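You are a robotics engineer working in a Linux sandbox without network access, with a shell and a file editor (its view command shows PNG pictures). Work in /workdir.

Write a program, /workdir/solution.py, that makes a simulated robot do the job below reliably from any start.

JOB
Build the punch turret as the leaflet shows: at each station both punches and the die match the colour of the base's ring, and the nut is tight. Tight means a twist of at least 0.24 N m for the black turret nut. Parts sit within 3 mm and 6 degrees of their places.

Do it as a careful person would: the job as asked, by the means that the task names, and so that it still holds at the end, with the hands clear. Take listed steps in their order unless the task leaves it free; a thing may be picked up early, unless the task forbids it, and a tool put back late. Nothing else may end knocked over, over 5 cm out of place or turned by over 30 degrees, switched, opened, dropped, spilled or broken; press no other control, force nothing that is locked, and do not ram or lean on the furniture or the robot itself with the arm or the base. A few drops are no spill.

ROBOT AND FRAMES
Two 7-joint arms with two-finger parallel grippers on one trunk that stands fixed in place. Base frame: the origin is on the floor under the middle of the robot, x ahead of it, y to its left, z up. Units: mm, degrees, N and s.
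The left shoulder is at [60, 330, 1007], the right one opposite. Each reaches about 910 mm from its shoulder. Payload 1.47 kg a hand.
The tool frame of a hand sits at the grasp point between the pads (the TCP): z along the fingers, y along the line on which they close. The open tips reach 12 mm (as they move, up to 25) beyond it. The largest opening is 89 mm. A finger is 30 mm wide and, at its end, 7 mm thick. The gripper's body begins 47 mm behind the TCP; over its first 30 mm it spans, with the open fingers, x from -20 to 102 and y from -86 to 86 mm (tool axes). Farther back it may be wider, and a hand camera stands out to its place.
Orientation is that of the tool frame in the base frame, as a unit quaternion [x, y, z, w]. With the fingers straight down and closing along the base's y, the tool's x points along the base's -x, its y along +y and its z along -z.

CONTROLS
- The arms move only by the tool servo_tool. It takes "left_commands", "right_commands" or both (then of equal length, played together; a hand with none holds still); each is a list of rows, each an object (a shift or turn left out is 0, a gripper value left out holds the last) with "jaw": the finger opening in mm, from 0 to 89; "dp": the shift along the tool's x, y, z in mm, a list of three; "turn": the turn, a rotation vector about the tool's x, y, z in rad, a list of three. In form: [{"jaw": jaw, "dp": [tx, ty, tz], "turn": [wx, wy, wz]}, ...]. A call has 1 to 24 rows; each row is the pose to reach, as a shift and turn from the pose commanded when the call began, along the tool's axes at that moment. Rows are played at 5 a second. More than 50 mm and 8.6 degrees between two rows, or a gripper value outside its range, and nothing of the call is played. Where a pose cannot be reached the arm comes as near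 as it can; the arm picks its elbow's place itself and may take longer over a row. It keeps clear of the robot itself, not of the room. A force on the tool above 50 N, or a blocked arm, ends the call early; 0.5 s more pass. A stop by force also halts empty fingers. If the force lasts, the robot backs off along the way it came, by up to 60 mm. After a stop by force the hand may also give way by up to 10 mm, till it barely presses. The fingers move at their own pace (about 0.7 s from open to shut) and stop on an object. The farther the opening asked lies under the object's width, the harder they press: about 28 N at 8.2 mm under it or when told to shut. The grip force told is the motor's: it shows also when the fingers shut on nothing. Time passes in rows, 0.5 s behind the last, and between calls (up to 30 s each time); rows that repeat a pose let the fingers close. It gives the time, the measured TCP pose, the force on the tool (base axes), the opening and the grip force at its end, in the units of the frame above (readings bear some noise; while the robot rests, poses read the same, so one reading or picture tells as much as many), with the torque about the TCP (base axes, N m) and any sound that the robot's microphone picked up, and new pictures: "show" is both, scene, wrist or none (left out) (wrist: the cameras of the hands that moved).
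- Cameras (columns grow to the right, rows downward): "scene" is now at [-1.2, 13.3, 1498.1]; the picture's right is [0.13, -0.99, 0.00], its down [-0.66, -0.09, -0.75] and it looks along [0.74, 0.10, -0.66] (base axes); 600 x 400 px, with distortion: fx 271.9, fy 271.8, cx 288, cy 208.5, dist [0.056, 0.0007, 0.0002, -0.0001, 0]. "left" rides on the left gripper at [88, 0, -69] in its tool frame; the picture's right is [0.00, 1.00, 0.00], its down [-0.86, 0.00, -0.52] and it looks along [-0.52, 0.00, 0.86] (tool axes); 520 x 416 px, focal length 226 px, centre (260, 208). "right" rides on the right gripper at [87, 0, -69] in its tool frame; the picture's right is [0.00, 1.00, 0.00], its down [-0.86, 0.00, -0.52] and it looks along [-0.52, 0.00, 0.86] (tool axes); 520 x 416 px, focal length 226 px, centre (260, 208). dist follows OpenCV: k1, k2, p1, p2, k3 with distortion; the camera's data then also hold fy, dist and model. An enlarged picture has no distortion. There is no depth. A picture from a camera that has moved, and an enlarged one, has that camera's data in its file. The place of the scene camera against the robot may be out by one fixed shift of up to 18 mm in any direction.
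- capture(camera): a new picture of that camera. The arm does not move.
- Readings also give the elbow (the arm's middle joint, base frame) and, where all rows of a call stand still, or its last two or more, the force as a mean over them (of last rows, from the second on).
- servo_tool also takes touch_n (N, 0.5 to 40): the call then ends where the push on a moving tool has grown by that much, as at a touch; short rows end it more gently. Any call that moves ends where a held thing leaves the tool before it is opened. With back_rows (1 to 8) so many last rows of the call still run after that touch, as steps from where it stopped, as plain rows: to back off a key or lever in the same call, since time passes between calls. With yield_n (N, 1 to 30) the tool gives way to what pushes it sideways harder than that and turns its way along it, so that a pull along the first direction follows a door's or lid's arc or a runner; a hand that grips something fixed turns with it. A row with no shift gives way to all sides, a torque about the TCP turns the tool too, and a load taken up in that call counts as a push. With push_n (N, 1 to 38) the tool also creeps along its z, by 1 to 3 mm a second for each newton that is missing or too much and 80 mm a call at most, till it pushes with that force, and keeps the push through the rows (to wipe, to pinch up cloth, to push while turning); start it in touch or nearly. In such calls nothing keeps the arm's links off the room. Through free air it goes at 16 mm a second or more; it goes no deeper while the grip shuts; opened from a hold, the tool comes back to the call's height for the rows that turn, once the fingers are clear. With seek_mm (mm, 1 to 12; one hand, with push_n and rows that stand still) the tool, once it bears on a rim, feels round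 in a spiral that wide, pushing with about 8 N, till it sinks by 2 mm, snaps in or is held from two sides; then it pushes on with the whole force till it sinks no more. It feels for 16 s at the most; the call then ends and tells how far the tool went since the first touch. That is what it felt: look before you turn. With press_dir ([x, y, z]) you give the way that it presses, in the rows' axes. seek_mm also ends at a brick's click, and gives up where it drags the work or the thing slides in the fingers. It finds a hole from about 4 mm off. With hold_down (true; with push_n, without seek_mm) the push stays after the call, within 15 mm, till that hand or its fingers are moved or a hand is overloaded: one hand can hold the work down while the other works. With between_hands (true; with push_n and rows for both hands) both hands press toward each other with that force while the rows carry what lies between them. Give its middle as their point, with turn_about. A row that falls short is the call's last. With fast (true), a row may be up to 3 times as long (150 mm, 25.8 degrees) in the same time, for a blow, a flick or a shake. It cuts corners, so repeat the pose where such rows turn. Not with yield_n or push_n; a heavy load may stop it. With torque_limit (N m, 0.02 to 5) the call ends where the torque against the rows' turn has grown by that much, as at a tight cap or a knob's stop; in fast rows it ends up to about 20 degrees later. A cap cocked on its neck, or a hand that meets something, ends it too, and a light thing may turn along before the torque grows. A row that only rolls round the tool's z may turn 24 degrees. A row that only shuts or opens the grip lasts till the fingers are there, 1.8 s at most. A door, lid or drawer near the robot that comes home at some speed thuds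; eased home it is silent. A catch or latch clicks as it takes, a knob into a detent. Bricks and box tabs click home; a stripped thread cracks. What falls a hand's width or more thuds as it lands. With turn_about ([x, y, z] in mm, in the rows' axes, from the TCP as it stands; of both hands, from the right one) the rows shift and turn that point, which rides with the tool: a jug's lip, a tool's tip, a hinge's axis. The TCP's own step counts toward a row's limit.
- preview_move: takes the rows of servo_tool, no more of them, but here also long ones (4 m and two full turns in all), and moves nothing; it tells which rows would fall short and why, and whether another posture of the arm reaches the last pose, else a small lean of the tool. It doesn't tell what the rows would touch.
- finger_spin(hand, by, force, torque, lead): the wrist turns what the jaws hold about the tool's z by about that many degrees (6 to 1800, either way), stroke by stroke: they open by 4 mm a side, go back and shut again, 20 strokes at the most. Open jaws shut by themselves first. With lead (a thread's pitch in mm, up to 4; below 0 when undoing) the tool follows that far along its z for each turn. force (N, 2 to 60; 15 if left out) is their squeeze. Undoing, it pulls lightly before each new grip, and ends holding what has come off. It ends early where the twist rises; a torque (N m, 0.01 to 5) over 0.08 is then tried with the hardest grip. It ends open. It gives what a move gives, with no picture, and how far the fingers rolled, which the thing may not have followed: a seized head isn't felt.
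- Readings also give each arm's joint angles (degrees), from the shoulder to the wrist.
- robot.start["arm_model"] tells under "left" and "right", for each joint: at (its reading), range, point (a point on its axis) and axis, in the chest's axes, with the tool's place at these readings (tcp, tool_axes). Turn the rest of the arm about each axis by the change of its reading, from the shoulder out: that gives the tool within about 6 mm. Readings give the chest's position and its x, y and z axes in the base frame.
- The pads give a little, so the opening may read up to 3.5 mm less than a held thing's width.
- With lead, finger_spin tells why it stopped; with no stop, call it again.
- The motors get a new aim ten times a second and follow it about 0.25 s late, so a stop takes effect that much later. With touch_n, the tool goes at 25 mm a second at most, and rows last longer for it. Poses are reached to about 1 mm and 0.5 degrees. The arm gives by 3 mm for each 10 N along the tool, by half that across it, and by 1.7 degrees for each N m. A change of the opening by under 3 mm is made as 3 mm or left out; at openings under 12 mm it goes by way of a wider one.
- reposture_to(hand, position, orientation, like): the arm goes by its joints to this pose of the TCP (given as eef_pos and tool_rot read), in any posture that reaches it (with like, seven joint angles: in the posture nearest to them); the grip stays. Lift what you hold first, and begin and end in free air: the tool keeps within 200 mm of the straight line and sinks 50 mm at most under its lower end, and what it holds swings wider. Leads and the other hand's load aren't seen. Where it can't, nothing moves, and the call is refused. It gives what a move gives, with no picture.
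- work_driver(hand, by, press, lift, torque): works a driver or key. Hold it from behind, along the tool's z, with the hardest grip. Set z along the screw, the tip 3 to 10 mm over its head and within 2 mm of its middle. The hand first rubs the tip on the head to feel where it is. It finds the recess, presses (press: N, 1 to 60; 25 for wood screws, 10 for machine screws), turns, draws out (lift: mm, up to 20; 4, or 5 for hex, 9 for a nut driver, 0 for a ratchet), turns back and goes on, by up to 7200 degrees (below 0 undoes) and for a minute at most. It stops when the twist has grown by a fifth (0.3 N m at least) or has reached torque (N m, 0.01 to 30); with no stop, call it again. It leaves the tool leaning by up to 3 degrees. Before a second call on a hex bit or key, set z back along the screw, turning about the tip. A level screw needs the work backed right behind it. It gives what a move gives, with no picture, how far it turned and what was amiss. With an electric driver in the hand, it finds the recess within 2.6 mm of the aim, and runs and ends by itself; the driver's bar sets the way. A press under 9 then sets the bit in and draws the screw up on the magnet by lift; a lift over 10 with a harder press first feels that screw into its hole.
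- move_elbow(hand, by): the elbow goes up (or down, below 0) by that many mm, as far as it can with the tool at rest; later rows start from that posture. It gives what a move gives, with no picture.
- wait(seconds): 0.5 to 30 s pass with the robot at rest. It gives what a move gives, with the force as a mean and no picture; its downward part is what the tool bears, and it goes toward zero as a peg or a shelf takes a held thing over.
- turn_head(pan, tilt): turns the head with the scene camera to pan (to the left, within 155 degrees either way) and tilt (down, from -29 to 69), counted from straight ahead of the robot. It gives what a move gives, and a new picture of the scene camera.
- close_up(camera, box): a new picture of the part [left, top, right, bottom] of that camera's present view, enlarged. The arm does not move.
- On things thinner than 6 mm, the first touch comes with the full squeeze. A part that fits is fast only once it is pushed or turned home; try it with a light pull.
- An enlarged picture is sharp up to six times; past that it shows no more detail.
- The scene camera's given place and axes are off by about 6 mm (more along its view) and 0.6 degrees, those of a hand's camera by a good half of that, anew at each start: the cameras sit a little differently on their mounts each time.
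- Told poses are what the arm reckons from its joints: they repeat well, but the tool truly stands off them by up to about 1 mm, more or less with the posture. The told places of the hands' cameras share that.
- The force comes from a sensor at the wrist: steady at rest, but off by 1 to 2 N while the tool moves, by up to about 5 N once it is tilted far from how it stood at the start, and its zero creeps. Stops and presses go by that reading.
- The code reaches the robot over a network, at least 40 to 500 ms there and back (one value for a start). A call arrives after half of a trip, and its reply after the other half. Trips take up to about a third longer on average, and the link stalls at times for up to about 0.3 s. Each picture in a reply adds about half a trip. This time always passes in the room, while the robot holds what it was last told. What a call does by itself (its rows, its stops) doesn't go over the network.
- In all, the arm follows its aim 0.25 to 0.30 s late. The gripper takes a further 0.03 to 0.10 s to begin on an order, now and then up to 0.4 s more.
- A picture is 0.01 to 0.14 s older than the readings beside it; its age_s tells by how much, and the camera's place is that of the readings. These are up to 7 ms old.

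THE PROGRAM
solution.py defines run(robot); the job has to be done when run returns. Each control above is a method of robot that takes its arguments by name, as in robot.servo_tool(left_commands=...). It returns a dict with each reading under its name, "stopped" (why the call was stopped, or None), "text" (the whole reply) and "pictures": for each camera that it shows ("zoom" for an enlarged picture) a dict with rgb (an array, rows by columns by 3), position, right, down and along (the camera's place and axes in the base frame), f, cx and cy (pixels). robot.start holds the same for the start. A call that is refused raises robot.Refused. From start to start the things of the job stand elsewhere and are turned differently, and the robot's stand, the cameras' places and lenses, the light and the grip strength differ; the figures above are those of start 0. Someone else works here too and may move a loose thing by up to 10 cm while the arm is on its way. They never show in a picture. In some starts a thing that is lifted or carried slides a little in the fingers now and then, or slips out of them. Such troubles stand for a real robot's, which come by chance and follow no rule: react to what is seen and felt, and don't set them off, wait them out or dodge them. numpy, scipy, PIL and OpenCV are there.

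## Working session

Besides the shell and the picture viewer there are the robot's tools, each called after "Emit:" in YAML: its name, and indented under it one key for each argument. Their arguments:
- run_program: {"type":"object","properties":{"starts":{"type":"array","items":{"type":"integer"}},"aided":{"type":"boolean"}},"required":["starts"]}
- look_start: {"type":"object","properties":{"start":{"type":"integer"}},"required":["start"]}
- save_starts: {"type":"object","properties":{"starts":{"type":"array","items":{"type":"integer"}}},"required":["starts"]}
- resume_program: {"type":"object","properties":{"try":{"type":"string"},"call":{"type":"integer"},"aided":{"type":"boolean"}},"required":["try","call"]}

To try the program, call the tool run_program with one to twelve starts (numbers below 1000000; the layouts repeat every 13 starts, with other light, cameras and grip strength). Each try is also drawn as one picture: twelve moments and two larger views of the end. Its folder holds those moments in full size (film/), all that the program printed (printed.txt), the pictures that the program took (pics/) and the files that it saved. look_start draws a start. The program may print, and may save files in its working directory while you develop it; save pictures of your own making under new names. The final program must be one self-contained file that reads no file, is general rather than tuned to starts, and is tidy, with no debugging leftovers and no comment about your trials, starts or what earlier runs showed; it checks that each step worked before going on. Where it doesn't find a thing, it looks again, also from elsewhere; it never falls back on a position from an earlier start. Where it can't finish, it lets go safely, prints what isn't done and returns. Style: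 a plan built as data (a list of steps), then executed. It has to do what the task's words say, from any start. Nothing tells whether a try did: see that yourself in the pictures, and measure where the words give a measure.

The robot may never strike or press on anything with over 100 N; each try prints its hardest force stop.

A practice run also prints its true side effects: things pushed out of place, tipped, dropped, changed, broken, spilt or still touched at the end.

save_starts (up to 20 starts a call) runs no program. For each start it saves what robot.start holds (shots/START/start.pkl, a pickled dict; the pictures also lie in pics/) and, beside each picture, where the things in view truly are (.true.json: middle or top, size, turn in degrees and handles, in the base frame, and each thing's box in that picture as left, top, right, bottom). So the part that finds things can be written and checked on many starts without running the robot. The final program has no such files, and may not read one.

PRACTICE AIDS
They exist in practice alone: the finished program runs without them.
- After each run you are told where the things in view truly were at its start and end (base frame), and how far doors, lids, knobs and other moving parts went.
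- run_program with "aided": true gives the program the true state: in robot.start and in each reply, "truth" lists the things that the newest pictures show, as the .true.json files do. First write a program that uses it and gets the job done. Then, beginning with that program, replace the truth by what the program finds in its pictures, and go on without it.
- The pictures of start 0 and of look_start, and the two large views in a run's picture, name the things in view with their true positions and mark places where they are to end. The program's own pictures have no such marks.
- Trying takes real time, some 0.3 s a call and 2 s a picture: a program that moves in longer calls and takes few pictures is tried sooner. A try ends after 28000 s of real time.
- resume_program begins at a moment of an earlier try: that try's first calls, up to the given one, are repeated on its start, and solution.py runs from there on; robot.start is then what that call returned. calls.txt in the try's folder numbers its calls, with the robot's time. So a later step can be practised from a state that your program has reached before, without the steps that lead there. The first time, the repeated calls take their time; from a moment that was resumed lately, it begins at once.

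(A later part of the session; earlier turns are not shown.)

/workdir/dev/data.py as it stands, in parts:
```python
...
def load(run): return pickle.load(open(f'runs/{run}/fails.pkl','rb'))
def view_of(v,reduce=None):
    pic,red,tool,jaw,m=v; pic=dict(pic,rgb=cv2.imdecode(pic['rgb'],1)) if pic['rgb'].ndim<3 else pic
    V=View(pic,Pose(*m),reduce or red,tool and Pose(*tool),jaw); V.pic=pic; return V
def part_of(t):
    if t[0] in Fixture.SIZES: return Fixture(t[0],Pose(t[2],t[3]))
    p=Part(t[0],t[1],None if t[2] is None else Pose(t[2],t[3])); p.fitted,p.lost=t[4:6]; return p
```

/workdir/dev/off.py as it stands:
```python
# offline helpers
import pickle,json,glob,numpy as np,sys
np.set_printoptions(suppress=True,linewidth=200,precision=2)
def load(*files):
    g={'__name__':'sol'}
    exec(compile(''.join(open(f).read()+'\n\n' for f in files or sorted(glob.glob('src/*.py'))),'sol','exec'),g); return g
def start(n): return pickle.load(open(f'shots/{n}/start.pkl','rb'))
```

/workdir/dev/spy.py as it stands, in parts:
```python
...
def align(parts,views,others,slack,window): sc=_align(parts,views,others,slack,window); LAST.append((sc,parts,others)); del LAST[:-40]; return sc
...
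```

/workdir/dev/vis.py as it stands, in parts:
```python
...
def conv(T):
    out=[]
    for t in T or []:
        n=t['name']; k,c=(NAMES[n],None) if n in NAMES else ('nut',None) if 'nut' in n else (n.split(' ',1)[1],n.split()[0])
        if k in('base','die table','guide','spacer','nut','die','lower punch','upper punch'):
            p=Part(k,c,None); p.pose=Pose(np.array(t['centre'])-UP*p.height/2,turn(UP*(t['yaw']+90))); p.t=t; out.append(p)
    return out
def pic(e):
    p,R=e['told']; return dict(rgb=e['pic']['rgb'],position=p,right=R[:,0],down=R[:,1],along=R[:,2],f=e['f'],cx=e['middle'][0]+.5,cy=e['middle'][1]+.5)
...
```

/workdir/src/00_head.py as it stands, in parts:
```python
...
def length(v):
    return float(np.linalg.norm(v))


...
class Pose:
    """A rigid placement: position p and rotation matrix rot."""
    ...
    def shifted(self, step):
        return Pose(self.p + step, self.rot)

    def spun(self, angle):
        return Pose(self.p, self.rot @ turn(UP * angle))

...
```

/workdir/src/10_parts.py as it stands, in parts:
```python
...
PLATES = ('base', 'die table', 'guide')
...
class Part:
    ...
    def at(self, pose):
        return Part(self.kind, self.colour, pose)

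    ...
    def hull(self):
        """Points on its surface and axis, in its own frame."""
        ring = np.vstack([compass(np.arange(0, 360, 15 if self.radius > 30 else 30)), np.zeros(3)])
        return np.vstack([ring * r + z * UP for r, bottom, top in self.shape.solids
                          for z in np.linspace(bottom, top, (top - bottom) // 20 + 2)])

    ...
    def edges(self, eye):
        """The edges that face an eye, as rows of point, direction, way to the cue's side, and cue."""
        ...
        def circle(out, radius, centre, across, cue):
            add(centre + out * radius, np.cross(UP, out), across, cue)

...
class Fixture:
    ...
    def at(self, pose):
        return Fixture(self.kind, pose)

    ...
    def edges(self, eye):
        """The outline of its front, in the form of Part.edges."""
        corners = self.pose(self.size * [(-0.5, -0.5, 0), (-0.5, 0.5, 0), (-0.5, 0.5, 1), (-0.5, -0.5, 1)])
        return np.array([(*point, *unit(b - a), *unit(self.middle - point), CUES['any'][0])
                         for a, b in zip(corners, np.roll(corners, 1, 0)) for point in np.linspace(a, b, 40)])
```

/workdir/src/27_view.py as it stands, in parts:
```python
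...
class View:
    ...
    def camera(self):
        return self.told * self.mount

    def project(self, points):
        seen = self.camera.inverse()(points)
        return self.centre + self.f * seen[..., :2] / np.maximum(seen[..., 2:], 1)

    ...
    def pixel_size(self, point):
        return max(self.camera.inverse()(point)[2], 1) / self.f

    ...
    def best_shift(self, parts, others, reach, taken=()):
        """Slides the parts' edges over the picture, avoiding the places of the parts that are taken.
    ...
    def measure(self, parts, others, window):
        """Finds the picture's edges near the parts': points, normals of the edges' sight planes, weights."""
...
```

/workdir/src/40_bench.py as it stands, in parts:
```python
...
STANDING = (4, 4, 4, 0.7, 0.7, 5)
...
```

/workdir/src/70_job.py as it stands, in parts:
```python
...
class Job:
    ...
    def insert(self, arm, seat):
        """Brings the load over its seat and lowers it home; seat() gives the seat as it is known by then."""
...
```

```bash
cd /workdir; cat dev/data.py dev/vis.py dev/ims.py dev/ed.py; cat dev/spy.py
```

```text
import sys,pickle,glob; sys.path.insert(0,'dev')
from vis import *
def load(run): return pickle.load(open(f'runs/{run}/fails.pkl','rb'))
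def view_of(v,reduce=None):
    pic,red,tool,jaw,m=v; pic=dict(pic,rgb=cv2.imdecode(pic['rgb'],1)) if pic['rgb'].ndim<3 else pic
    V=View(pic,Pose(*m),reduce or red,tool and Pose(*tool),jaw); V.pic=pic; return V
def part_of(t):
    if t[0] in Fixture.SIZES: return Fixture(t[0],Pose(t[2],t[3]))
    p=Part(t[0],t[1],None if t[2] is None else Pose(t[2],t[3])); p.fitted,p.lost=t[4:6]; return p
import sys; sys.path.insert(0,'dev')
from off import *
import cv2
G=load(); globals().update(G)
NAMES={'turret base':'base','silver die table':'die table','blue punch guide':'guide','brass turret spacer':'spacer'}
def conv(T):
    out=[]
    for t in T or []:
        n=t['name']; k,c=(NAMES[n],None) if n in NAMES else ('nut',None) if 'nut' in n else (n.split(' ',1)[1],n.split()[0])
        if k in('base','die table','guide','spacer','nut','die','lower punch','upper punch'):
            p=Part(k,c,None); p.pose=Pose(np.array(t['centre'])-UP*p.height/2,turn(UP*(t['yaw']+90))); p.t=t; out.append(p)
    return out
def pic(e):
    p,R=e['told']; return dict(rgb=e['pic']['rgb'],position=p,right=R[:,0],down=R[:,1],along=R[:,2],f=e['f'],cx=e['middle'][0]+.5,cy=e['middle'][1]+.5)
def view(e,mount,point,fine=0.28):
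    d=(np.array(point)-e['told'][0])@e['told'][1][:,2]; v=View(pic(e),mount,max(1,fine*e['f']/d),Pose(*e['tool']),e['width']); v.rgb=e['pic']['rgb']; return v
def draw(v,parts,others,text='',W=520,H=416):
    im=cv2.resize(v.rgb[...,::-1],(W,H)).copy(); s=W/v.size[0]
    m=cv2.resize(v.free,(W,H),interpolation=cv2.INTER_NEAREST); cs,_=cv2.findContours(m,cv2.RETR_LIST,cv2.CHAIN_APPROX_SIMPLE); cv2.drawContours(im,cs,-1,(255,0,255),1)
    P,pl,w,f=v.measure(parts,others,.9)
    if len(P):
        miss=(pl*(P-v.camera.p)).sum(1); g=max(.3,.6*v.pixel_size(parts[0].middle))
        for u,ok in zip((v.project(P)+.5)*s-.5,f&(abs(miss)<2*g)): cv2.circle(im,(int(u[0]*8),int(u[1]*8)),10,(0,255,255) if ok else (255,60,0),-1,cv2.LINE_AA,3)
    cv2.putText(im,text,(4,14),0,.5,(0,0,0),3); cv2.putText(im,text,(4,14),0,.5,(255,255,255),1); return im
def sheet(ims,cols,sc=.7,out='dev/a.png'):
    ims=[cv2.resize(i,None,fx=sc,fy=sc,interpolation=cv2.INTER_AREA) for i in ims]
    while len(ims)%cols: ims.append(np.zeros_like(ims[0]))
    cv2.imwrite(out,np.vstack([np.hstack(ims[i:i+cols]) for i in range(0,len(ims),cols)]))
def kind(e): return e['parts'][e['idx']][0] if e['idx'] is not None else None
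def calib(L,side):
    mount=Pose([0,0,0]); V=[]; base=None
    E=[e for e in L if e['side']==side and kind(e)=='lower punch' and e['tag'] in('wide','done')]
    for e in E:
        T=conv(e['truth']); b=[p for p in T if p.kind=='base'][0]; base=base or b
        v=view(e,mount,base.pose(UP*28)); V.append(v); oth=[p for p in T if p is not b]
        if len(V)==1:
            s,d=v.best_shift([base],oth,20); mount.p=mount.p-v.camera.rot.T@d
        m=align([base],V,oth,[.3,.3,.01,.001,.001,1],4,[6,6,6,.5,.5,.5])
    return mount,base,m
import sys,pickle,cv2,numpy as np
I=pickle.load(open(f'runs/{sys.argv[1]}/ims.pkl','rb')); ims=[cv2.imdecode(I[int(i)],1) for i in sys.argv[2:]]; cols=min(4,len(ims))
while len(ims)%cols: ims.append(np.zeros_like(ims[0]))
cv2.imwrite('dev/a.png',np.vstack([np.hstack(ims[i:i+cols]) for i in range(0,len(ims),cols)]))
def rep(f,a,b):
    s=open(f).read(); assert s.count(a)==1,(f,a,s.count(a)); open(f,'w').write(s.replace(a,b))
def between(f,a,b,new):
    s=open(f).read(); i=s.index(a); j=s.index(b,i) if b else len(s); open(f,'w').write(s[:i]+new+s[j:])
# development wrapper: logs, overlays, state for resuming
import pickle,time,traceback,base64,zlib
STATE=None
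STOP=99
NAMES={'turret base':'base','silver die table':'die table','blue punch guide':'guide','brass turret spacer':'spacer'}
LOGF=[]; MOVES=[]; IMS=[]; FAILS=[]; SPY=None
def say(*a): LOGF.append(' '.join(str(x) for x in a))
def true_parts(T):
    for t in T or []:
        n=t['name']; k,c=(NAMES[n],None) if n in NAMES else ('nut',None) if 'nut' in n else (n.split(' ',1)[-1],n.split()[0])
        yield k,c,t
def err(part):
    C=[t for k,c,t in true_parts(SPY.truth) if (k,c)==(part.kind,part.colour)]
    if not C: return ''
    t=min(C,key=lambda t:length(t['centre']-part.middle))
    return f"err{(part.middle-t['centre']).round(1)} tilt{t['tilt']}"+(f" dyaw{wrap(part.pose.yaw-t['yaw'],90):.1f}" if part.kind in PLATES else '')
class Spy:
    def __init__(s,r): s.r=r; s.start=r.start; s.Refused=r.Refused; s.n=0; s.t=0; s.q={}; s.truth=None
    def __getattr__(s,n):
        def f(**k):
            s.n+=1
            try: r=getattr(s.r,n)(**k)
            except s.Refused as e: s.n-=1; say('   refused',n,str(e)[:80],np.round(s.q.get(k.get('hand'),0)),np.round(k.get('like',0))); raise
            if n=='reposture_to':
                q=np.array(r[k['hand']+'_joint angles']); q0=s.q.get(k['hand'],q)
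                MOVES.append(f"#{s.n} {k['hand']} dt{r['time']-s.t:.1f} way{abs(q-q0).max():.0f} off{abs(q-k['like']).max():.0f} {np.round(q0)} -> {np.round(k['like'])} got {np.round(q)} at {np.round(k['position'])} {r['stopped']} | "+' '.join(l for l in r['text'].split('head pan')[-1].split('\n')[1:] if not l.startswith('truth'))[:200])
                if abs(q-k['like']).max()>12: say('   OFF',MOVES[-1])
            for h in('left','right'):
                if h+'_joint angles' in r: s.q[h]=np.array(r[h+'_joint angles'])
            s.t=r.get('time',s.t)
            if 'truth' in r and n in('capture','close_up'): s.truth=r['truth']
            side=k.get('hand') or ('left' if 'left_commands' in k else 'right'); extra=r['text'].split('head pan')[-1].split('\n')[1:] if n in('finger_spin','servo_tool') else []
            extra=[l for l in extra if l.strip() and not l.startswith(('truth','picture','pics'))]
            if r.get('stopped') or n=='finger_spin' or 'seek_mm' in k or 'sound' in r['text']: say(f'   #{s.n} {n}',np.round(r[side+'_eef_pos'],1),'F',r[side+'_contact_force'],'w',r[side+'_gripper_width'],(r['stopped'] or '')[:70],' | '.join(extra)[:260] if n=='finger_spin' or 'seek_mm' in k or 'sound' in r['text'] else '')
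            return r
        return f
_vi=View.__init__
def vi(s,picture,mount,reduce=1.0,tool=None,jaw=0): _vi(s,picture,mount,reduce,tool,jaw); s.raw=(picture,reduce,tool,jaw); s.no=SPY.n if SPY else 0
View.__init__=vi
def overlay(v,parts,others,text):
    W,H=390,312; rgb=v.raw[0]['rgb']; s=W/v.size[0]; im=np.zeros((H,W,3),np.uint8); r=cv2.resize(rgb[...,::-1],(W,int(W*rgb.shape[0]/rgb.shape[1])),interpolation=cv2.INTER_AREA)[:H]; im[:len(r)]=r
    P,pl,w,f=v.measure(parts,others,.9)
    if len(P):
        miss=(pl*(P-v.camera.p)).sum(1); g=max(.3,.5*v.pixel_size(parts[0].middle))
        for u,ok in zip((v.project(P)+.5)*s-.5,f&(abs(miss)<2*g)): cv2.circle(im,(int(u[0]*8),int(u[1]*8)),7,(0,255,255) if ok else (255,60,0),-1,cv2.LINE_AA,3)
    cv2.putText(im,text,(4,14),0,.45,(0,0,0),3); cv2.putText(im,text,(4,14),0,.45,(255,255,255),1); IMS.append(cv2.imencode('.jpg',im)[1])
def small(pic): return dict(pic,rgb=cv2.imencode('.jpg',pic['rgb'],[1,95,cv2.IMWRITE_JPEG_SAMPLING_FACTOR,cv2.IMWRITE_JPEG_SAMPLING_FACTOR_444])[1])
def plain(parts): return [(p.kind,p.colour,p.pose and p.pose.p,p.pose and p.pose.rot,p.fitted,p.lost) for p in parts]
def keep(tag,views,bench,parts,extra=None): FAILS.append(dict(tag=tag,no=len(IMS)-1,views=[(small(v.raw[0]),v.raw[1],v.raw[2] and (v.raw[2].p,v.raw[2].rot),v.raw[3],(v.mount.p,v.mount.rot)) for v in views],parts=plain(bench.parts),fixtures=plain(bench.fixtures),idx=[bench.parts.index(p) if p in bench.parts else None for p in parts],own=plain(parts),truth=SPY.truth,extra=extra))
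_align=align; LAST=[]
def align(parts,views,others,slack,window): sc=_align(parts,views,others,slack,window); LAST.append((sc,parts,others)); del LAST[:-40]; return sc
_match=Bench.match
def match(s,parts,view,*a,**k):
    p0=parts[0].pose; own=plain(parts); LAST.clear(); ok=_match(s,parts,view,*a,**k); i=max(range(len(LAST)),key=lambda i:LAST[i][0].evidence*(1 if i else 1.2)); sc,cp,oth=LAST[i]; c=cp[0]
    say(f'  [{len(IMS)}] #{view.no} {c} {sc.share:.2f}/{sc.evidence:.0f}'+(f' alt{i}(vs{LAST[0][0].evidence:.0f})' if i else ''),'' if ok else 'NO','d',(c.pose.p-p0.p).round(1),f'lean{c.pose.lean:.1f}',f'yaw{c.pose.yaw:.1f}' if c.kind in PLATES else '',err(c)); overlay(view,cp,oth,f'{len(IMS)} {c} {sc.share:.2f}')
    if len(FAILS)<700: keep('match',[view],s,parts,(own,[x for x in a[:2]],ok,tuple(sc),plain(cp)))
    return ok
Bench.match=match
_hunt=Bench.hunt
def hunt(s,part,views,spots,poses,reach,holder=None):
    F=_hunt(s,part,views,spots,poses,reach,holder)
    if not holder:
        say(f'  [{len(IMS)}] hunt #{SPY.n} {part}',[(round(float(a.share),2),int(a.evidence),np.int32(part.at(b).middle.round()).tolist(),round(b.lean)) for a,b in F[:2]],[(np.int32(t['centre']).tolist(),t['tilt']) for k,c,t in true_parts(SPY.truth) if (k,c)==(part.kind,part.colour)])
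        g=part.at(F[0][1] if F else part.pose); overlay(most_central(views,g.middle),[g],s.things(part),f'{len(IMS)} hunt {part}')
        if len(FAILS)<700: keep('hunt',views,s,[part],(spots,reach))
    elif not F or F[0][0].share<.6: say('  weak stock',part,F and F[0][0])
    return F
Bench.hunt=hunt
def wrapm(cls,name,after):
    f=getattr(cls,name)
    def g(s,*a,**k): r=f(s,*a,**k); after(s,r,*a,**k); return r
    setattr(cls,name,g)
wrapm(Lookout,'calibrate',lambda s,r,arm:say('  mount',arm.mount.p.round(1),turn_of(arm.mount.rot).round(2),err(s.bench.base)))
wrapm(Job,'grip',lambda s,r,part,pick:say(f'  grip {r.side} w{r.width} h{bearing(r.pose.axis):.0f} c{pick.cost:.1f}',np.degrees(r.joints).round().astype(int)))
wrapm(Job,'seat_load',lambda s,r,arm,h,drop,entry,again:say(f'  seated {r} over {arm.load.pose.p[2]-h:.1f} drop {drop:.1f} h{bearing(arm.pose.axis):.0f}'))
wrapm(Lookout,'confirm',lambda s,r,part,g:say('  confirm',r,*((part.middle.round(),f'lean{part.pose.lean:.0f} dir{bearing(part.pose.axis):.0f}',err(part)) if r else ())))
wrapm(Planner,'shove',lambda s,r,part:say('  shove',r and (r.arm.side,round(r.cost,1),r.tool.p.round(),r.tool.axis.round(2),r.stroke.round())))
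wrapm(Planner,'relay',lambda s,r,part,picks,seat:say('  relay',len(picks),r and (r[1].p.round(),r[1].axis.round(2))))
wrapm(Lookout,'survey',lambda s,r:say('  fixtures',[(f.kind,f.pose.p[:2].round().tolist(),round(float(f.pose.yaw),1)) for f in s.bench.fixtures if 'block' not in f.kind]))
wrapm(Job,'lift',lambda s,r,arm:None)
DROPS=(); GO_ON=False; PENDING=[None]; RNG=np.random.default_rng(0); SEED=0
_swing=Arm.swing
def swing(s,q,splits=5):
    if s.load and PENDING[0] is not None and s.load.kind!='base':
        d=length(s.kin.forward(q)[0]-s.pose.p)
        if d<PENDING[0]+20: PENDING[0]=max(0,PENDING[0]-d)
        else:
            f=PENDING[0]/d; PENDING[0]=None; goal=s.kin.forward(q)[0]
            if f*d>15: _swing(s,s.joints+(q-s.joints)*f)
            u=s.aim.rot.T@(goal-s.pose.p); u=unit(u)*min(45,length(u)); say('  INJECT at',s.load.pose.p.round(),(s.aim.rot@u).round()); s.aim=s.aim*Pose(u)
            s.servo([{'dp':list(u*.1),'jaw':s.width+6},{'dp':list(u*.5)},{'dp':list(u*.9)},{'dp':list(u)}]); s.set_jaw(0); s.set_jaw(0)
    _swing(s,q,splits)
Arm.swing=swing
def attempt(job,action,*arguments):
    try: action(job,*arguments); return True
    except (Setback,job.robot.Refused) as e: say(f'SETBACK #{SPY.n} t{SPY.t:.0f}',e); print('Setback',e); return False
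def dump(job): return dict(parts=plain(job.bench.parts),fix=plain(job.bench.fixtures),colours=job.colours,chosen={k:job.bench.parts.index(v) for k,v in job.chosen.items()},mounts=[(m.p,m.rot) for m in [a.mount for a in job.arms]+[job.lookout.mount]],n=SPY.n)
def restore(job,d):
    for p,(k,c,P,R,f,l) in zip(job.bench.parts,d['parts']): p.pose=None if P is None else Pose(P,R); p.fitted,p.lost=f,l
    job.bench.fixtures=[Fixture(k,Pose(P,R)) for k,c,P,R,f,l in d['fix']]; job.colours=d['colours']; job.chosen={k:job.bench.parts[v] for k,v in d['chosen'].items()}
    job.arms[0].mount,job.arms[1].mount,job.lookout.mount=[Pose(*m) for m in d['mounts']]
ATTEMPTS=5
def hook(job,number): pass
def run(robot):
    global SPY,RNG
    RNG=np.random.default_rng(SEED+int(abs(robot.start['left_eef_pos'][0])*10))
    np.set_printoptions(suppress=True,linewidth=200); SPY=robot=Spy(robot); first=0; states={}; t0=time.time()
    if STATE:
        first,d=pickle.loads(zlib.decompress(base64.b64decode(STATE))); SPY.n=d['n']; robot.start['pictures']={s:robot.capture(camera=s)['pictures'][s] for s in('left','right')}
        if 'left_eef_pos' not in robot.start: robot.start.update({k:v for k,v in robot.wait(seconds=.5).items() if k!='pictures'})
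    job=Job(robot)
    if STATE: restore(job,d)
    try:
        for number,step in list(enumerate(PLAN))[first:STOP]:
            states[number]=dump(job); say(f'== {number} {step.title} #{SPY.n} t{SPY.t:.0f} real{time.time()-t0:.0f}'); hook(job,number)
            PENDING[0]=RNG.random()**1.3*330 if number in DROPS else None; open('log.txt','w').write('\n'.join(LOGF)+'\n')
            if not carry_out(job,step):
                print('NOT DONE',step.title); attempt(job,Job.let_go)
                if not (GO_ON and len(step.arguments)>1): break
                job.chosen[step.arguments].fitted=job.chosen[step.arguments].lost=True
        else: print('built')
    except Exception as e: say(traceback.format_exc()); print('CRASH',repr(e))
    finally:
        states['end']=states[min(STOP,len(PLAN))]=dump(job); open('log.txt','w').write('\n'.join(LOGF)+'\n'); open('moves.txt','w').write('\n'.join(MOVES)+'\n'); pickle.dump(IMS,open('ims.pkl','wb')); pickle.dump(FAILS,open('fails.pkl','wb')); pickle.dump(states,open('states.pkl','wb'))
```

```bash
cd /workdir; cat dev/ba.py | head -80; ls -la runs/02[4-7]*/fails.pkl; ls runs/027_start3/pics | head -5; ls runs/027_start3/pics | wc -l
```

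```text
from vis import *
import time
D=dict(b_ro=20.5,b_ri=14.3,b_z=30,st=47,l_hr=12.5,l_hz=7,l_r=9.5,l_z=71,l_tr=5,l_tg=3,l_b0=34,l_b1=54,t_r=68,t_z=26.5,t_hr=18,t_h=15.8,t_sq=11,d_r=14.5,d_ro=13.6,d_ri=8.95,d_b0=7.75,d_b1=12.9,s_r=17.5,s_i=13,g_r=68,g_z=22,g_hr=18,g_h=10.3,n_r=17,n_i=5.3,u_r=12.5,u_d=9,u_z=85,u_b0=44,u_b1=59,u_s=9.5)
def shp(kind,colour):
    d=type('D',(),D); tip={'red':d.l_tr,'green':d.l_tg}.get(colour,0)
    return {'base': Shape([(76, 0, d.b_z), (18, d.b_z, 79), (12.8, 79, 201), (5, 201, 216)], None,holes=[(d.b_ro, d.b_z, '+ring'), (d.b_ri, d.b_z, '-ring')]),
        'lower punch': Shape([(d.l_hr, 0, d.l_hz), (d.l_r, d.l_hz, d.l_z), (tip, d.l_z, 90)], 'any', band=(d.l_b0, d.l_b1)),
        'die table': Shape([(d.t_r, 0, d.t_z), (d.t_hr, d.t_z, 49)], 'any', holes=[(d.t_h, d.t_z, '+any')], square=49),
        'die': Shape([(d.d_r, 0, 22)], None, [(d.d_ro, 22, f'+{colour}'), (d.d_ri, 22, f'-{colour}')],band=(d.d_b0, d.d_b1)),
        'spacer': Shape([(d.s_r, 0, 42)], 'any', [(r, z, cue) for z in (0, 42) for r, cue in ((d.s_r-.1, '+brass'), (d.s_i, '-brass'))]),
        'guide': Shape([(d.g_r, 0, d.g_z), (d.g_hr, d.g_z, 36)], 'blue', [(d.g_hr, 36, '+any')], [(d.g_h, d.g_z, '+any')], square=36),
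        'nut': Shape([(d.n_r, 0, 16)], 'dark', [(d.n_i, 0, '+any'), (d.n_i, 16, '+any')]),
        'upper punch': Shape([(tip, 0, 16), (d.u_s, 16, d.u_z), (d.u_r, d.u_z, 95)], 'dark', [(d.u_d, 95, f'+{colour}')],band=(d.u_b0, d.u_b1))}[kind]
G['shape_of']=shp
def setdims(p):
    p.shape=shp(p.kind,p.colour); G['STATIONS']=np.array([compass(45+90*k)*D['st'] for k in range(4)])
OWN={'base':'b_','lower punch':'l_','die table':'t_','die':'d_','spacer':'s_','guide':'g_','nut':'n_','upper punch':'u_'}
items=[]; M={}; poses={}
for n in (0,1):
    L=pickle.load(open(f'runs/017_start{n}/log.pkl','rb'))
    for side in('left','right'):
        M[n,side],b,m=calib(L,side)
    for e in L:
        if e['tag'] not in('pick','at','done','wide','base') or e['idx'] is None or not e['truth']: continue
        T=conv(e['truth']); k=kind(e); 
        if e['tag'] in('pick','at'):
            p=e['parts'][e['idx']][2]; C=[q for q in T if q.kind==k and np.linalg.norm(q.pose.p-p)<5]
        else:
            bb=[q for q in T if q.kind=='base']
            if not bb: continue
            top={'lower punch':('base','lower punch'),'die':('die table','die'),'upper punch':('guide','upper punch'),'nut':('guide',),'spacer':('die table','die','spacer'),'base':('base',),'guide':('guide',),'die table':('die table',)}[k]
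            C=[q for q in T if q.kind in top and np.hypot(*(q.pose.p-bb[0].pose.p)[:2])<50 and q.pose.p[2]<bb[0].pose.p[2]+175 and q.t['tilt']<1 and q.kind not in('lower punch','upper punch')]
            if e['tag']=='wide': C=[q for q in C if q.kind!=k]
        if not C: continue
        v=view(e,M[n,e['side']],C[0].middle,.33); v.rgb=None; v.channels=v.channels.astype(np.float16)
        for q in C:
            q.pose.p[2]=q.t['foot_top_z'][0]
            key=(n,q.kind,*q.t['centre'],q.t['yaw']); q0=poses.setdefault(key,[q,q.pose.p.copy(),q.pose.yaw])[0]
            items.append((v,q0,[o for o in T if o is not q],key,(n,e['side'])))
    del L
T0=conv(json.load(open(glob.glob('shots/0/pics/*scene*.true.json')[0]))['things'])
MM=pickle.load(open('dev/mounts.pkl','rb'))
for k in M: M[k].p,M[k].rot=MM[k]
sp=[q for q in T0 if q.kind=='spacer'][0]; nut=Part('nut',None,Pose(sp.pose([0,80,0]))); nut.t=dict(centre=[0,0,0],yaw=0,foot_top_z=[900]); T0.append(nut)
for e in pickle.load(open('runs/004_start0/log.pkl','rb')):
    pc=e['pic']; d=(np.array(e['P'])-pc['position'])@np.array(pc['along']); v=View(pc,M[0,e['hand']],max(1,.25*pc['f']/d),Pose(e['p'],e['R']),89)
    for q in T0:
        if np.hypot(*(q.pose.p-e['P'])[:2])<(100 if e['tag']=='rack' else 20):
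            q.pose.p[2]=q.t['foot_top_z'][0]; key=(0,q.kind,*q.t['centre'],q.t['yaw']); q0=poses.setdefault(key,[q,q.pose.p.copy(),q.pose.yaw])[0]
            if q is nut and e['tag']=='nut':
                s_,d_=v.best_shift([q],[],8); print('nut',s_,d_); q.pose=q.pose.shifted(d_); poses[key][1]=q.pose.p.copy()
            for rep in range(3): items.append((v,q0,[o for o in T0 if o is not q],key,(0,e['hand'])))
print(len(items),len(poses))
names=list(D); mi={k:len(names)+6*i for i,k in enumerate(M)}; pi={k:len(names)+6*len(M)+4*i for i,k in enumerate(poses)}; N=len(names)+6*len(M)+4*len(poses)
for it,win in enumerate((1.2,1,.8,.6,.6,.6)):
    A=np.zeros((N,N)); g=np.zeros(N); sc={}
    for v,q,oth,key,mk in items:
        setdims(q); ch=v.channels; v.channels=ch.astype(np.float32); P,pl,w,f=v.measure([q],oth,win); v.channels=ch
        if len(P)<20: continue
        eye=v.camera.p; E0=q.edges(eye)[:,:3]; sel=np.array([np.argmin(((E0-p)**2).sum(1)) for p in P]); arms=P-eye; miss=(pl*arms).sum(1); cols=[];J=[]
        for i,nm in enumerate(names):
            if nm.startswith(OWN[q.kind]) or nm=='st' and q.kind in PLATES:
                D[nm]+=1e-5; setdims(q); E1=q.edges(eye)[:,:3]; D[nm]-=1e-5
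                if len(E1)==len(E0): cols.append(i); J.append((pl*(E1-E0)[sel]).sum(1)/1e-5)
        R=v.camera.rot; J=np.column_stack(J+[-pl@R,-np.cross(arms,pl)@R,pl,np.cross(P-q.middle,pl)[:,2]]); cols+=list(range(mi[mk],mi[mk]+6))+list(range(pi[key],pi[key]+4))
        t=f*w/(1+(miss/max(.3,win/2))**2)**2/.3**2/4; W=pl*t[:,None]; K=np.linalg.inv(pl.T@W+np.eye(3)/.35**2)
        A[np.ix_(cols,cols)]+=J.T@(J*t[:,None])-J.T@W@K@W.T@J; g[cols]-=J.T@(t*miss)-J.T@W@K@W.T@miss
    for k,(q,p0,y0) in poses.items():
        i=pi[k]; s=np.array([.35,.35,.35,np.radians(.35)])**-2; A[range(i,i+4),range(i,i+4)]+=s; g[i:i+4]-=s*np.r_[q.pose.p-p0,np.radians(wrap(q.pose.yaw-y0))]
    A+=np.eye(N)*.3; x=np.linalg.solve(A,g)
    for i,nm in enumerate(names): D[nm]+=x[i]
    for k,m in M.items(): mm=m*Pose(x[mi[k]:mi[k]+3],turn(np.degrees(x[mi[k]+3:mi[k]+6]))); m.p,m.rot=mm.p,mm.rot
    for k,(q,_,_) in poses.items(): i=pi[k]; q.pose=Pose(q.pose.p+x[i:i+3],turn(UP*np.degrees(x[i+3]))@q.pose.rot)
sd=np.sqrt(np.diag(np.linalg.inv(A)))
print(' '.join(f'{k}={v:.2f}({sd[i]:.2f})' for i,(k,v) in enumerate(D.items())))
for k,m in M.items(): print(k,m.p,turn_of(m.rot))
pickle.dump({k:(m.p,m.rot) for k,m in M.items()},open('dev/mounts.pkl','wb'))
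-rw-r--r-- 1 agent agent   721892 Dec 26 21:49 runs/025_start1/fails.pkl
-rw-r--r-- 1 agent agent  3306634 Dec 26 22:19 runs/026_start0/fails.pkl
-rw-r--r-- 1 agent agent  2920055 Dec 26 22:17 runs/026_start2/fails.pkl
-rw-r--r-- 1 agent agent 17186107 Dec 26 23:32 runs/027_start3/fails.pkl
-rw-r--r-- 1 agent agent  6720900 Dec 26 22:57 runs/027_start4/fails.pkl
000_left.json
000_left.png
000_right.json
000_right.png
000_scene.json
478
```

```bash
cd /workdir; cat > dev/g1.py <<'E'
from data import *
L=load(sys.argv[1]); want=[int(a) for a in sys.argv[2:]]
ims=[]
for e in L:
    if e['no'] in want and e['tag']=='match':
        v=view_of(e['views'][0]); rgb=v.pic['rgb']; own=part_of(e['extra'][4][0])
        T=[t for t in conv(e['truth']) if (t.kind,t.colour)==(own.kind,own.colour)]
        t=min(T,key=lambda t:length(t.middle-own.middle)) if T else own
        P=v.project(t.pose(t.hull())); s=rgb.shape[1]/v.size[0]
        lo=np.int32(np.maximum(P.min(0)*s-15,0)); hi=np.int32(P.max(0)*s+15)
        im=rgb[lo[1]:hi[1],lo[0]:hi[0],::-1]; k=800/im.shape[0]; im=cv2.resize(im,None,fx=k,fy=k,interpolation=cv2.INTER_CUBIC)[:800]
        im=np.ascontiguousarray(im); cv2.putText(im,str(e['no']),(4,20),0,.6,(0,0,255),2); ims.append(im); print(e['no'],rgb.shape,v.size,(v.camera.p-t.pose.p).round())
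cv2.imwrite('dev/a.png',np.hstack(ims))
E
python3 dev/g1.py 027_start3 17 18 20 32 38
```

```text
17 (416, 520, 3) [368 295] [-62. -11. 223.]
18 (416, 520, 3) [269 215] [-29.  -5. 169.]
20 (416, 520, 3) [520 416] [  9. -27. 170.]
32 (416, 520, 3) [520 416] [-26.  17. 175.]
38 (416, 520, 3) [520 416] [-49.  19. 225.]
```

View /workdir/dev/a.png

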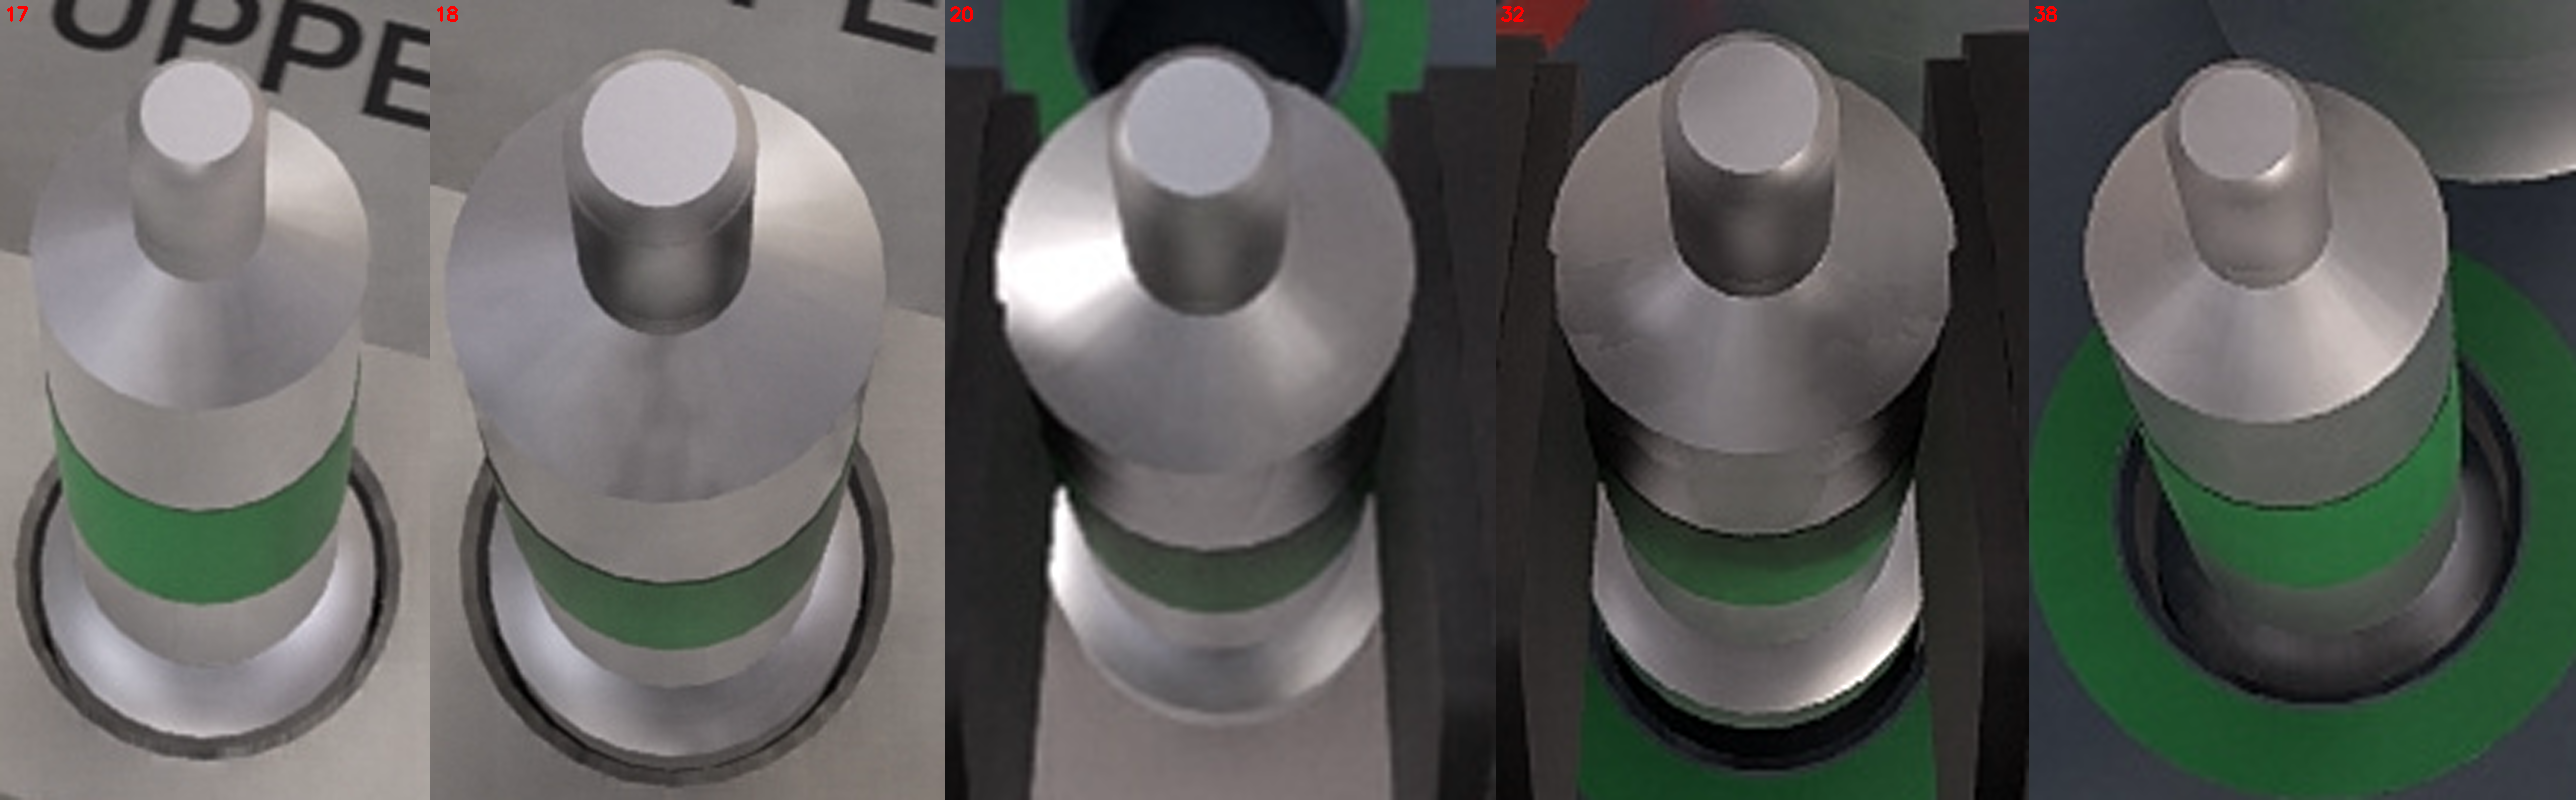

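```bash
cd /workdir; cat dev/off.py; python3 - <<'E'
import sys; sys.path.insert(0,'dev')
from data import *
L=load('027_start3')
e=[e for e in L if e['no']==32][0]
for t in e['truth']: print(t)
import collections
for r in ('026_start0','026_start2','027_start3','027_start4','025_start1'):
    print(r,collections.Counter(e['own'][0][0] for e in load(r) if e['tag']=='match'))
E
ls runs/02[0-5]*/ | head -60
```

```text
# offline helpers
import pickle,json,glob,numpy as np,sys
np.set_printoptions(suppress=True,linewidth=200,precision=2)
def load(*files):
    g={'__name__':'sol'}
    exec(compile(''.join(open(f).read()+'\n\n' for f in files or sorted(glob.glob('src/*.py'))),'sol','exec'),g); return g
def start(n): return pickle.load(open(f'shots/{n}/start.pkl','rb'))
{'name': 'turret base', 'centre': [577.0, 98.0, 998.0], 'size': [152.0, 152.0, 216.0], 'yaw': -93.0, 'tilt': 0, 'foot_top_z': [890.0, 1106.0]}
{'name': 'silver die table', 'centre': [549.0, 346.0, 924.0], 'size': [136.0, 136.0, 49.0], 'yaw': -95.0, 'tilt': 0, 'foot_top_z': [900.0, 949.0]}
{'name': 'blue punch guide', 'centre': [718.0, 331.0, 918.0], 'size': [136.0, 136.0, 36.0], 'yaw': -95.0, 'tilt': 0, 'foot_top_z': [900.0, 936.0]}
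{'name': 'brass turret spacer', 'centre': [849.0, 279.0, 921.0], 'size': [35.0, 35.0, 42.0], 'yaw': -95.0, 'tilt': 0, 'foot_top_z': [900.0, 942.0]}
{'name': 'green lower punch', 'centre': [546.0, 133.0, 972.0], 'size': [25.0, 25.0, 90.0], 'yaw': -89.0, 'tilt': 0, 'foot_top_z': [927.0, 1018.0]}
{'name': 'green die', 'centre': [506.0, -81.0, 909.0], 'size': [29.0, 29.0, 22.0], 'yaw': -95.0, 'tilt': 0, 'foot_top_z': [898.0, 920.0]}
{'name': 'green upper punch', 'centre': [666.0, -96.0, 945.0], 'size': [25.0, 25.0, 95.0], 'yaw': -95.0, 'tilt': 0, 'foot_top_z': [898.0, 993.0]}
{'name': 'red lower punch', 'centre': [569.0, -211.0, 943.0], 'size': [25.0, 25.0, 90.0], 'yaw': -95.0, 'tilt': 0, 'foot_top_z': [898.0, 988.0]}
{'name': 'red die', 'centre': [495.0, -204.0, 909.0], 'size': [29.0, 29.0, 22.0], 'yaw': -95.0, 'tilt': 0, 'foot_top_z': [898.0, 920.0]}
{'name': 'red upper punch', 'centre': [654.0, -219.0, 945.0], 'size': [25.0, 25.0, 95.0], 'yaw': -95.0, 'tilt': 0, 'foot_top_z': [898.0, 993.0]}
{'name': 'green lower punch', 'centre': [609.0, 63.0, 949.0], 'size': [25.0, 25.0, 90.0], 'yaw': 2.0, 'tilt': 0, 'foot_top_z': [904.0, 994.0]}
{'name': 'green die', 'centre': [501.0, -143.0, 909.0], 'size': [29.0, 29.0, 22.0], 'yaw': -95.0, 'tilt': 0, 'foot_top_z': [898.0, 920.0]}
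{'name': 'green upper punch', 'centre': [660.0, -158.0, 945.0], 'size': [25.0, 25.0, 95.0], 'yaw': -95.0, 'tilt': 0, 'foot_top_z': [898.0, 993.0]}
{'name': 'red lower punch', 'centre': [564.0, -273.0, 943.0], 'size': [25.0, 25.0, 90.0], 'yaw': -95.0, 'tilt': 0, 'foot_top_z': [898.0, 988.0]}
{'name': 'red die', 'centre': [489.0, -266.0, 909.0], 'size': [29.0, 29.0, 22.0], 'yaw': -95.0, 'tilt': 0, 'foot_top_z': [898.0, 920.0]}
{'name': 'red upper punch', 'centre': [648.0, -281.0, 945.0], 'size': [25.0, 25.0, 95.0], 'yaw': -95.0, 'tilt': 0, 'foot_top_z': [898.0, 993.0]}
026_start0 Counter({'base': 25, 'lower punch': 24})
026_start2 Counter({'base': 19, 'lower punch': 12})
027_start3 Counter({'lower punch': 45, 'base': 40, 'die': 38, 'die table': 30, 'upper punch': 30, 'guide': 25, 'spacer': 8, 'nut': 8})
027_start4 Counter({'lower punch': 48, 'base': 32})
025_start1 Counter({'die': 9})
runs/020_start1/:
calls.txt
fails.pkl
film
film.png
ims.pkl
log.txt
pics
printed.txt
solution.py
states.pkl

runs/021_start1/:
calls.txt
fails.pkl
film
film.png
ims.pkl
log.txt
pics
printed.txt
solution.py
states.pkl

runs/022_start1/:
calls.txt
fails.pkl
film
film.png
ims.pkl
log.txt
pics
printed.txt
solution.py
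states.pkl

runs/023_start1/:
calls.txt
film
film.png
pics
printed.txt
solution.py

runs/024_start1/:
printed.txt
solution.py

runs/025_start1/:
calls.txt
fails.pkl
film
film.png
ims.pkl
log.txt
moves.txt
pics
printed.txt
solution.py
states.pkl
```

```bash
cd /workdir; cat > dev/b2.py <<'E'
"""shape fit: python3 dev/b2.py kind"""
from data import *
import glob,os
RUNS=[os.path.basename(os.path.dirname(f)) for f in sorted(glob.glob('runs/*/fails.pkl')) if os.path.basename(os.path.dirname(f))>='026']
def items(kind,runs=RUNS,upright=True):
    out=[]
    for r in runs:
        for e in load(r):
            if e['tag']!='match' or e['own'][0][0]!=kind or not e['truth'] or e['views'][0][2] is None: continue
            own=part_of(e['own'][0]); T=[t for t in conv(e['truth']) if (t.kind,t.colour)==(own.kind,own.colour)]
            if not T: continue
            t=min(T,key=lambda t:length(t.middle-own.middle))
            if length(t.middle-own.middle)>30 or upright and t.t['tilt']>0: continue
            t.pose.p[2]=(sum(t.t['foot_top_z'])/2+t.t['centre'][2])/2-t.height/2
            if kind in PLATES: t.pose=Pose(t.pose.p).spun(own.pose.yaw)
            v=view_of(e['views'][0]); oth=[part_of(p) for i,p in enumerate(e['parts']) if i not in e['idx'] and p[2] is not None and not p[5]]+[part_of(p) for p in e['fixtures']]
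            s,d=v.best_shift([t],oth,3.5); t.pose=t.pose.shifted(d); z=t.pose.p[2]
            align([t],[v],oth,(2,2,.01,.01,.01,1),2); v.maps={}
            out.append((r,e['no'],v,t,oth))
    return out
def fit(I,shp,D,fixed=(),rounds=(1,.8,.6,.6,.6)):
    names=[k for k in D if k not in fixed]
    for win in rounds:
        A=np.eye(len(names))*2.; g=np.zeros(len(names)); sh=[]
        for r,no,v,q,oth in I:
            q.shape=shp(D,q.colour); f0=align([q],[v],oth,(1,1,.01,.01,.01,.3),1); sh.append(f0.share)
            P,pl,w,f=v.measure([q],oth,win)
            if len(P)<20: continue
            eye=v.camera.p; E0=q.edges(eye)[:,:3]; sel=np.array([np.argmin(((E0-p)**2).sum(1)) for p in P]); miss=(pl*(P-eye)).sum(1); J=[]
            for nm in names:
                D[nm]+=1e-5; q.shape=shp(D,q.colour); E1=q.edges(eye)[:,:3]; D[nm]-=1e-5
                J.append((pl*(E1-E0)[sel]).sum(1)/1e-5 if len(E1)==len(E0) else np.zeros(len(P)))
            q.shape=shp(D,q.colour); J=np.array(J).T; J[:,abs(J).max(0)>20]=0
            t=f*w/(1+(miss/max(.25,win/2))**2)**2/.3**2/4; W=pl*t[:,None]; K=np.linalg.inv(pl.T@W+np.diag([1,1,1/.4**2]))
            A+=J.T@(J*t[:,None])-J.T@W@K@W.T@J; g-=J.T@(t*miss)-J.T@W@K@W.T@miss
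        x=np.linalg.solve(A,g)
        for n,d in zip(names,x): D[n]+=d
    sd=np.sqrt(np.diag(np.linalg.inv(A))); print(' '.join(f'{k}={D[k]:.2f}({s:.2f})' for k,s in zip(names,sd)),'share',np.mean(sh).round(3),np.min(sh).round(2))
def free(I,slack=STANDING,show=True):
    R=[]
    for r,no,v,q,oth in I:
        c=q.at(q.pose); c.shape=q.shape; f=align([c],[v],oth,slack,2.5); R.append((c.pose.p[2]-q.pose.p[2],c.pose.lean,f.share,length((c.pose.p-q.pose.p)[:2])))
    R=np.array(R)
    if show: print(' '.join(f'{no}:{a:.1f}/{b:.1f}/{s:.2f}' for (r,no,*_),(a,b,s,_) in zip(I,R)))
    print('dz mean %.2f sd %.2f max %.2f | lean mean %.2f max %.2f | xy mean %.2f max %.2f| share %.2f min %.2f'%(R[:,0].mean(),R[:,0].std(),abs(R[:,0]).max(),R[:,1].mean(),R[:,1].max(),R[:,3].mean(),R[:,3].max(),R[:,2].mean(),R[:,2].min()))
def show(I,nos,H=700):
    ims=[]
    for r,no,v,q,oth in I:
        if (r,no) in nos or no in nos and r==nos[0]:
            rgb=v.pic['rgb']; s=rgb.shape[1]/v.size[0]; P=(v.project(q.pose(q.hull()))+.5)*s
            lo=np.int32(np.maximum(P.min(0)-15,0)); hi=np.int32(P.max(0)+15)
            im=rgb[lo[1]:hi[1],lo[0]:hi[0],::-1]; k=H/im.shape[0]; im=np.ascontiguousarray(cv2.resize(im,None,fx=k,fy=k,interpolation=cv2.INTER_CUBIC)[:H])
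            P,pl,w,f=v.measure([q],oth,.9); miss=(pl*(P-v.camera.p)).sum(1); g=max(.3,.5*v.pixel_size(q.middle))
            for u,ok in zip(((v.project(P)+.5)*s-lo)*k-.5,f&(abs(miss)<2*g)): cv2.circle(im,(int(u[0]*8),int(u[1]*8)),18,(0,255,255) if ok else (255,60,0),-1,cv2.LINE_AA,3)
            cv2.putText(im,str(no),(4,20),0,.6,(0,0,255),2); ims.append(im)
    cv2.imwrite('dev/a.png',np.hstack(ims))
E
cat > dev/b3.py <<'E'
from b2 import *
I=items('lower punch'); print(len(I))
free(I)
show(I,['027_start3',17,20,32,38,53,63])
E
python3 dev/b3.py
```

```text
80
16:4.3/0.3/0.89 17:2.4/0.2/0.83 18:4.1/0.8/0.85 20:3.9/0.3/0.78 22:3.4/0.2/0.74 24:3.8/0.1/0.87 25:2.8/0.1/0.86 26:1.8/0.1/0.77 27:5.2/0.3/0.77 31:2.7/0.3/0.85 33:3.5/0.1/0.86 34:4.1/0.2/0.91 35:2.0/0.4/0.82 36:4.0/0.5/0.77 38:2.5/0.0/0.87 40:2.4/0.2/0.86 42:2.9/0.3/0.87 43:2.7/0.1/0.83 44:1.1/0.3/0.75 16:4.8/0.3/0.89 17:3.0/0.4/0.75 17:1.7/0.0/0.86 18:0.8/0.1/0.80 19:2.2/0.3/0.80 20:3.1/0.2/0.82 22:2.0/0.2/0.80 24:2.6/0.1/0.76 26:2.5/0.1/0.85 27:1.7/0.2/0.88 28:0.4/0.2/0.80 29:0.9/0.4/0.80 30:3.6/0.2/0.85 32:2.3/0.3/0.81 38:2.9/0.1/0.91 40:4.6/0.1/0.95 41:2.5/0.1/0.87 42:1.6/0.1/0.93 44:2.7/0.2/0.93 46:1.5/0.2/0.86 48:1.6/0.3/0.79 50:1.5/0.2/0.87 51:2.4/0.1/0.93 52:-0.1/0.2/0.78 53:1.3/0.2/0.80 54:2.9/0.4/0.82 58:1.1/0.6/0.74 60:1.7/0.1/0.87 61:1.7/0.1/0.87 62:-0.6/0.4/0.77 63:1.5/0.3/0.73 64:0.9/0.3/0.76 107:0.4/0.0/0.69 109:0.2/0.3/0.64 111:1.5/0.1/0.83 16:3.2/0.3/0.72 17:1.2/0.0/0.90 18:1.2/0.1/0.93 19:-0.4/0.4/0.89 21:0.7/0.2/0.83 23:1.5/0.4/0.99 25:3.6/0.2/1.00 27:6.0/0.7/0.82 28:3.1/0.1/0.87 29:2.1/0.3/0.91 30:0.9/0.2/0.88 35:2.1/0.4/0.78 37:2.0/0.1/0.82 38:1.4/0.1/0.87 39:0.4/0.2/0.76 40:0.4/0.1/0.78 41:1.0/0.1/0.79 42:2.3/0.3/0.84 66:2.1/0.2/0.75 68:1.6/0.6/0.90 70:2.9/0.1/0.89 72:6.1/0.4/0.94 73:3.0/0.1/0.89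 74:1.8/0.2/0.91 75:1.9/0.2/0.85 76:2.6/0.3/0.80
dz mean 2.25 sd 1.35 max 6.15 | lean mean 0.23 max 0.77 | xy mean 0.51 max 1.51| share 0.84 min 0.64
```

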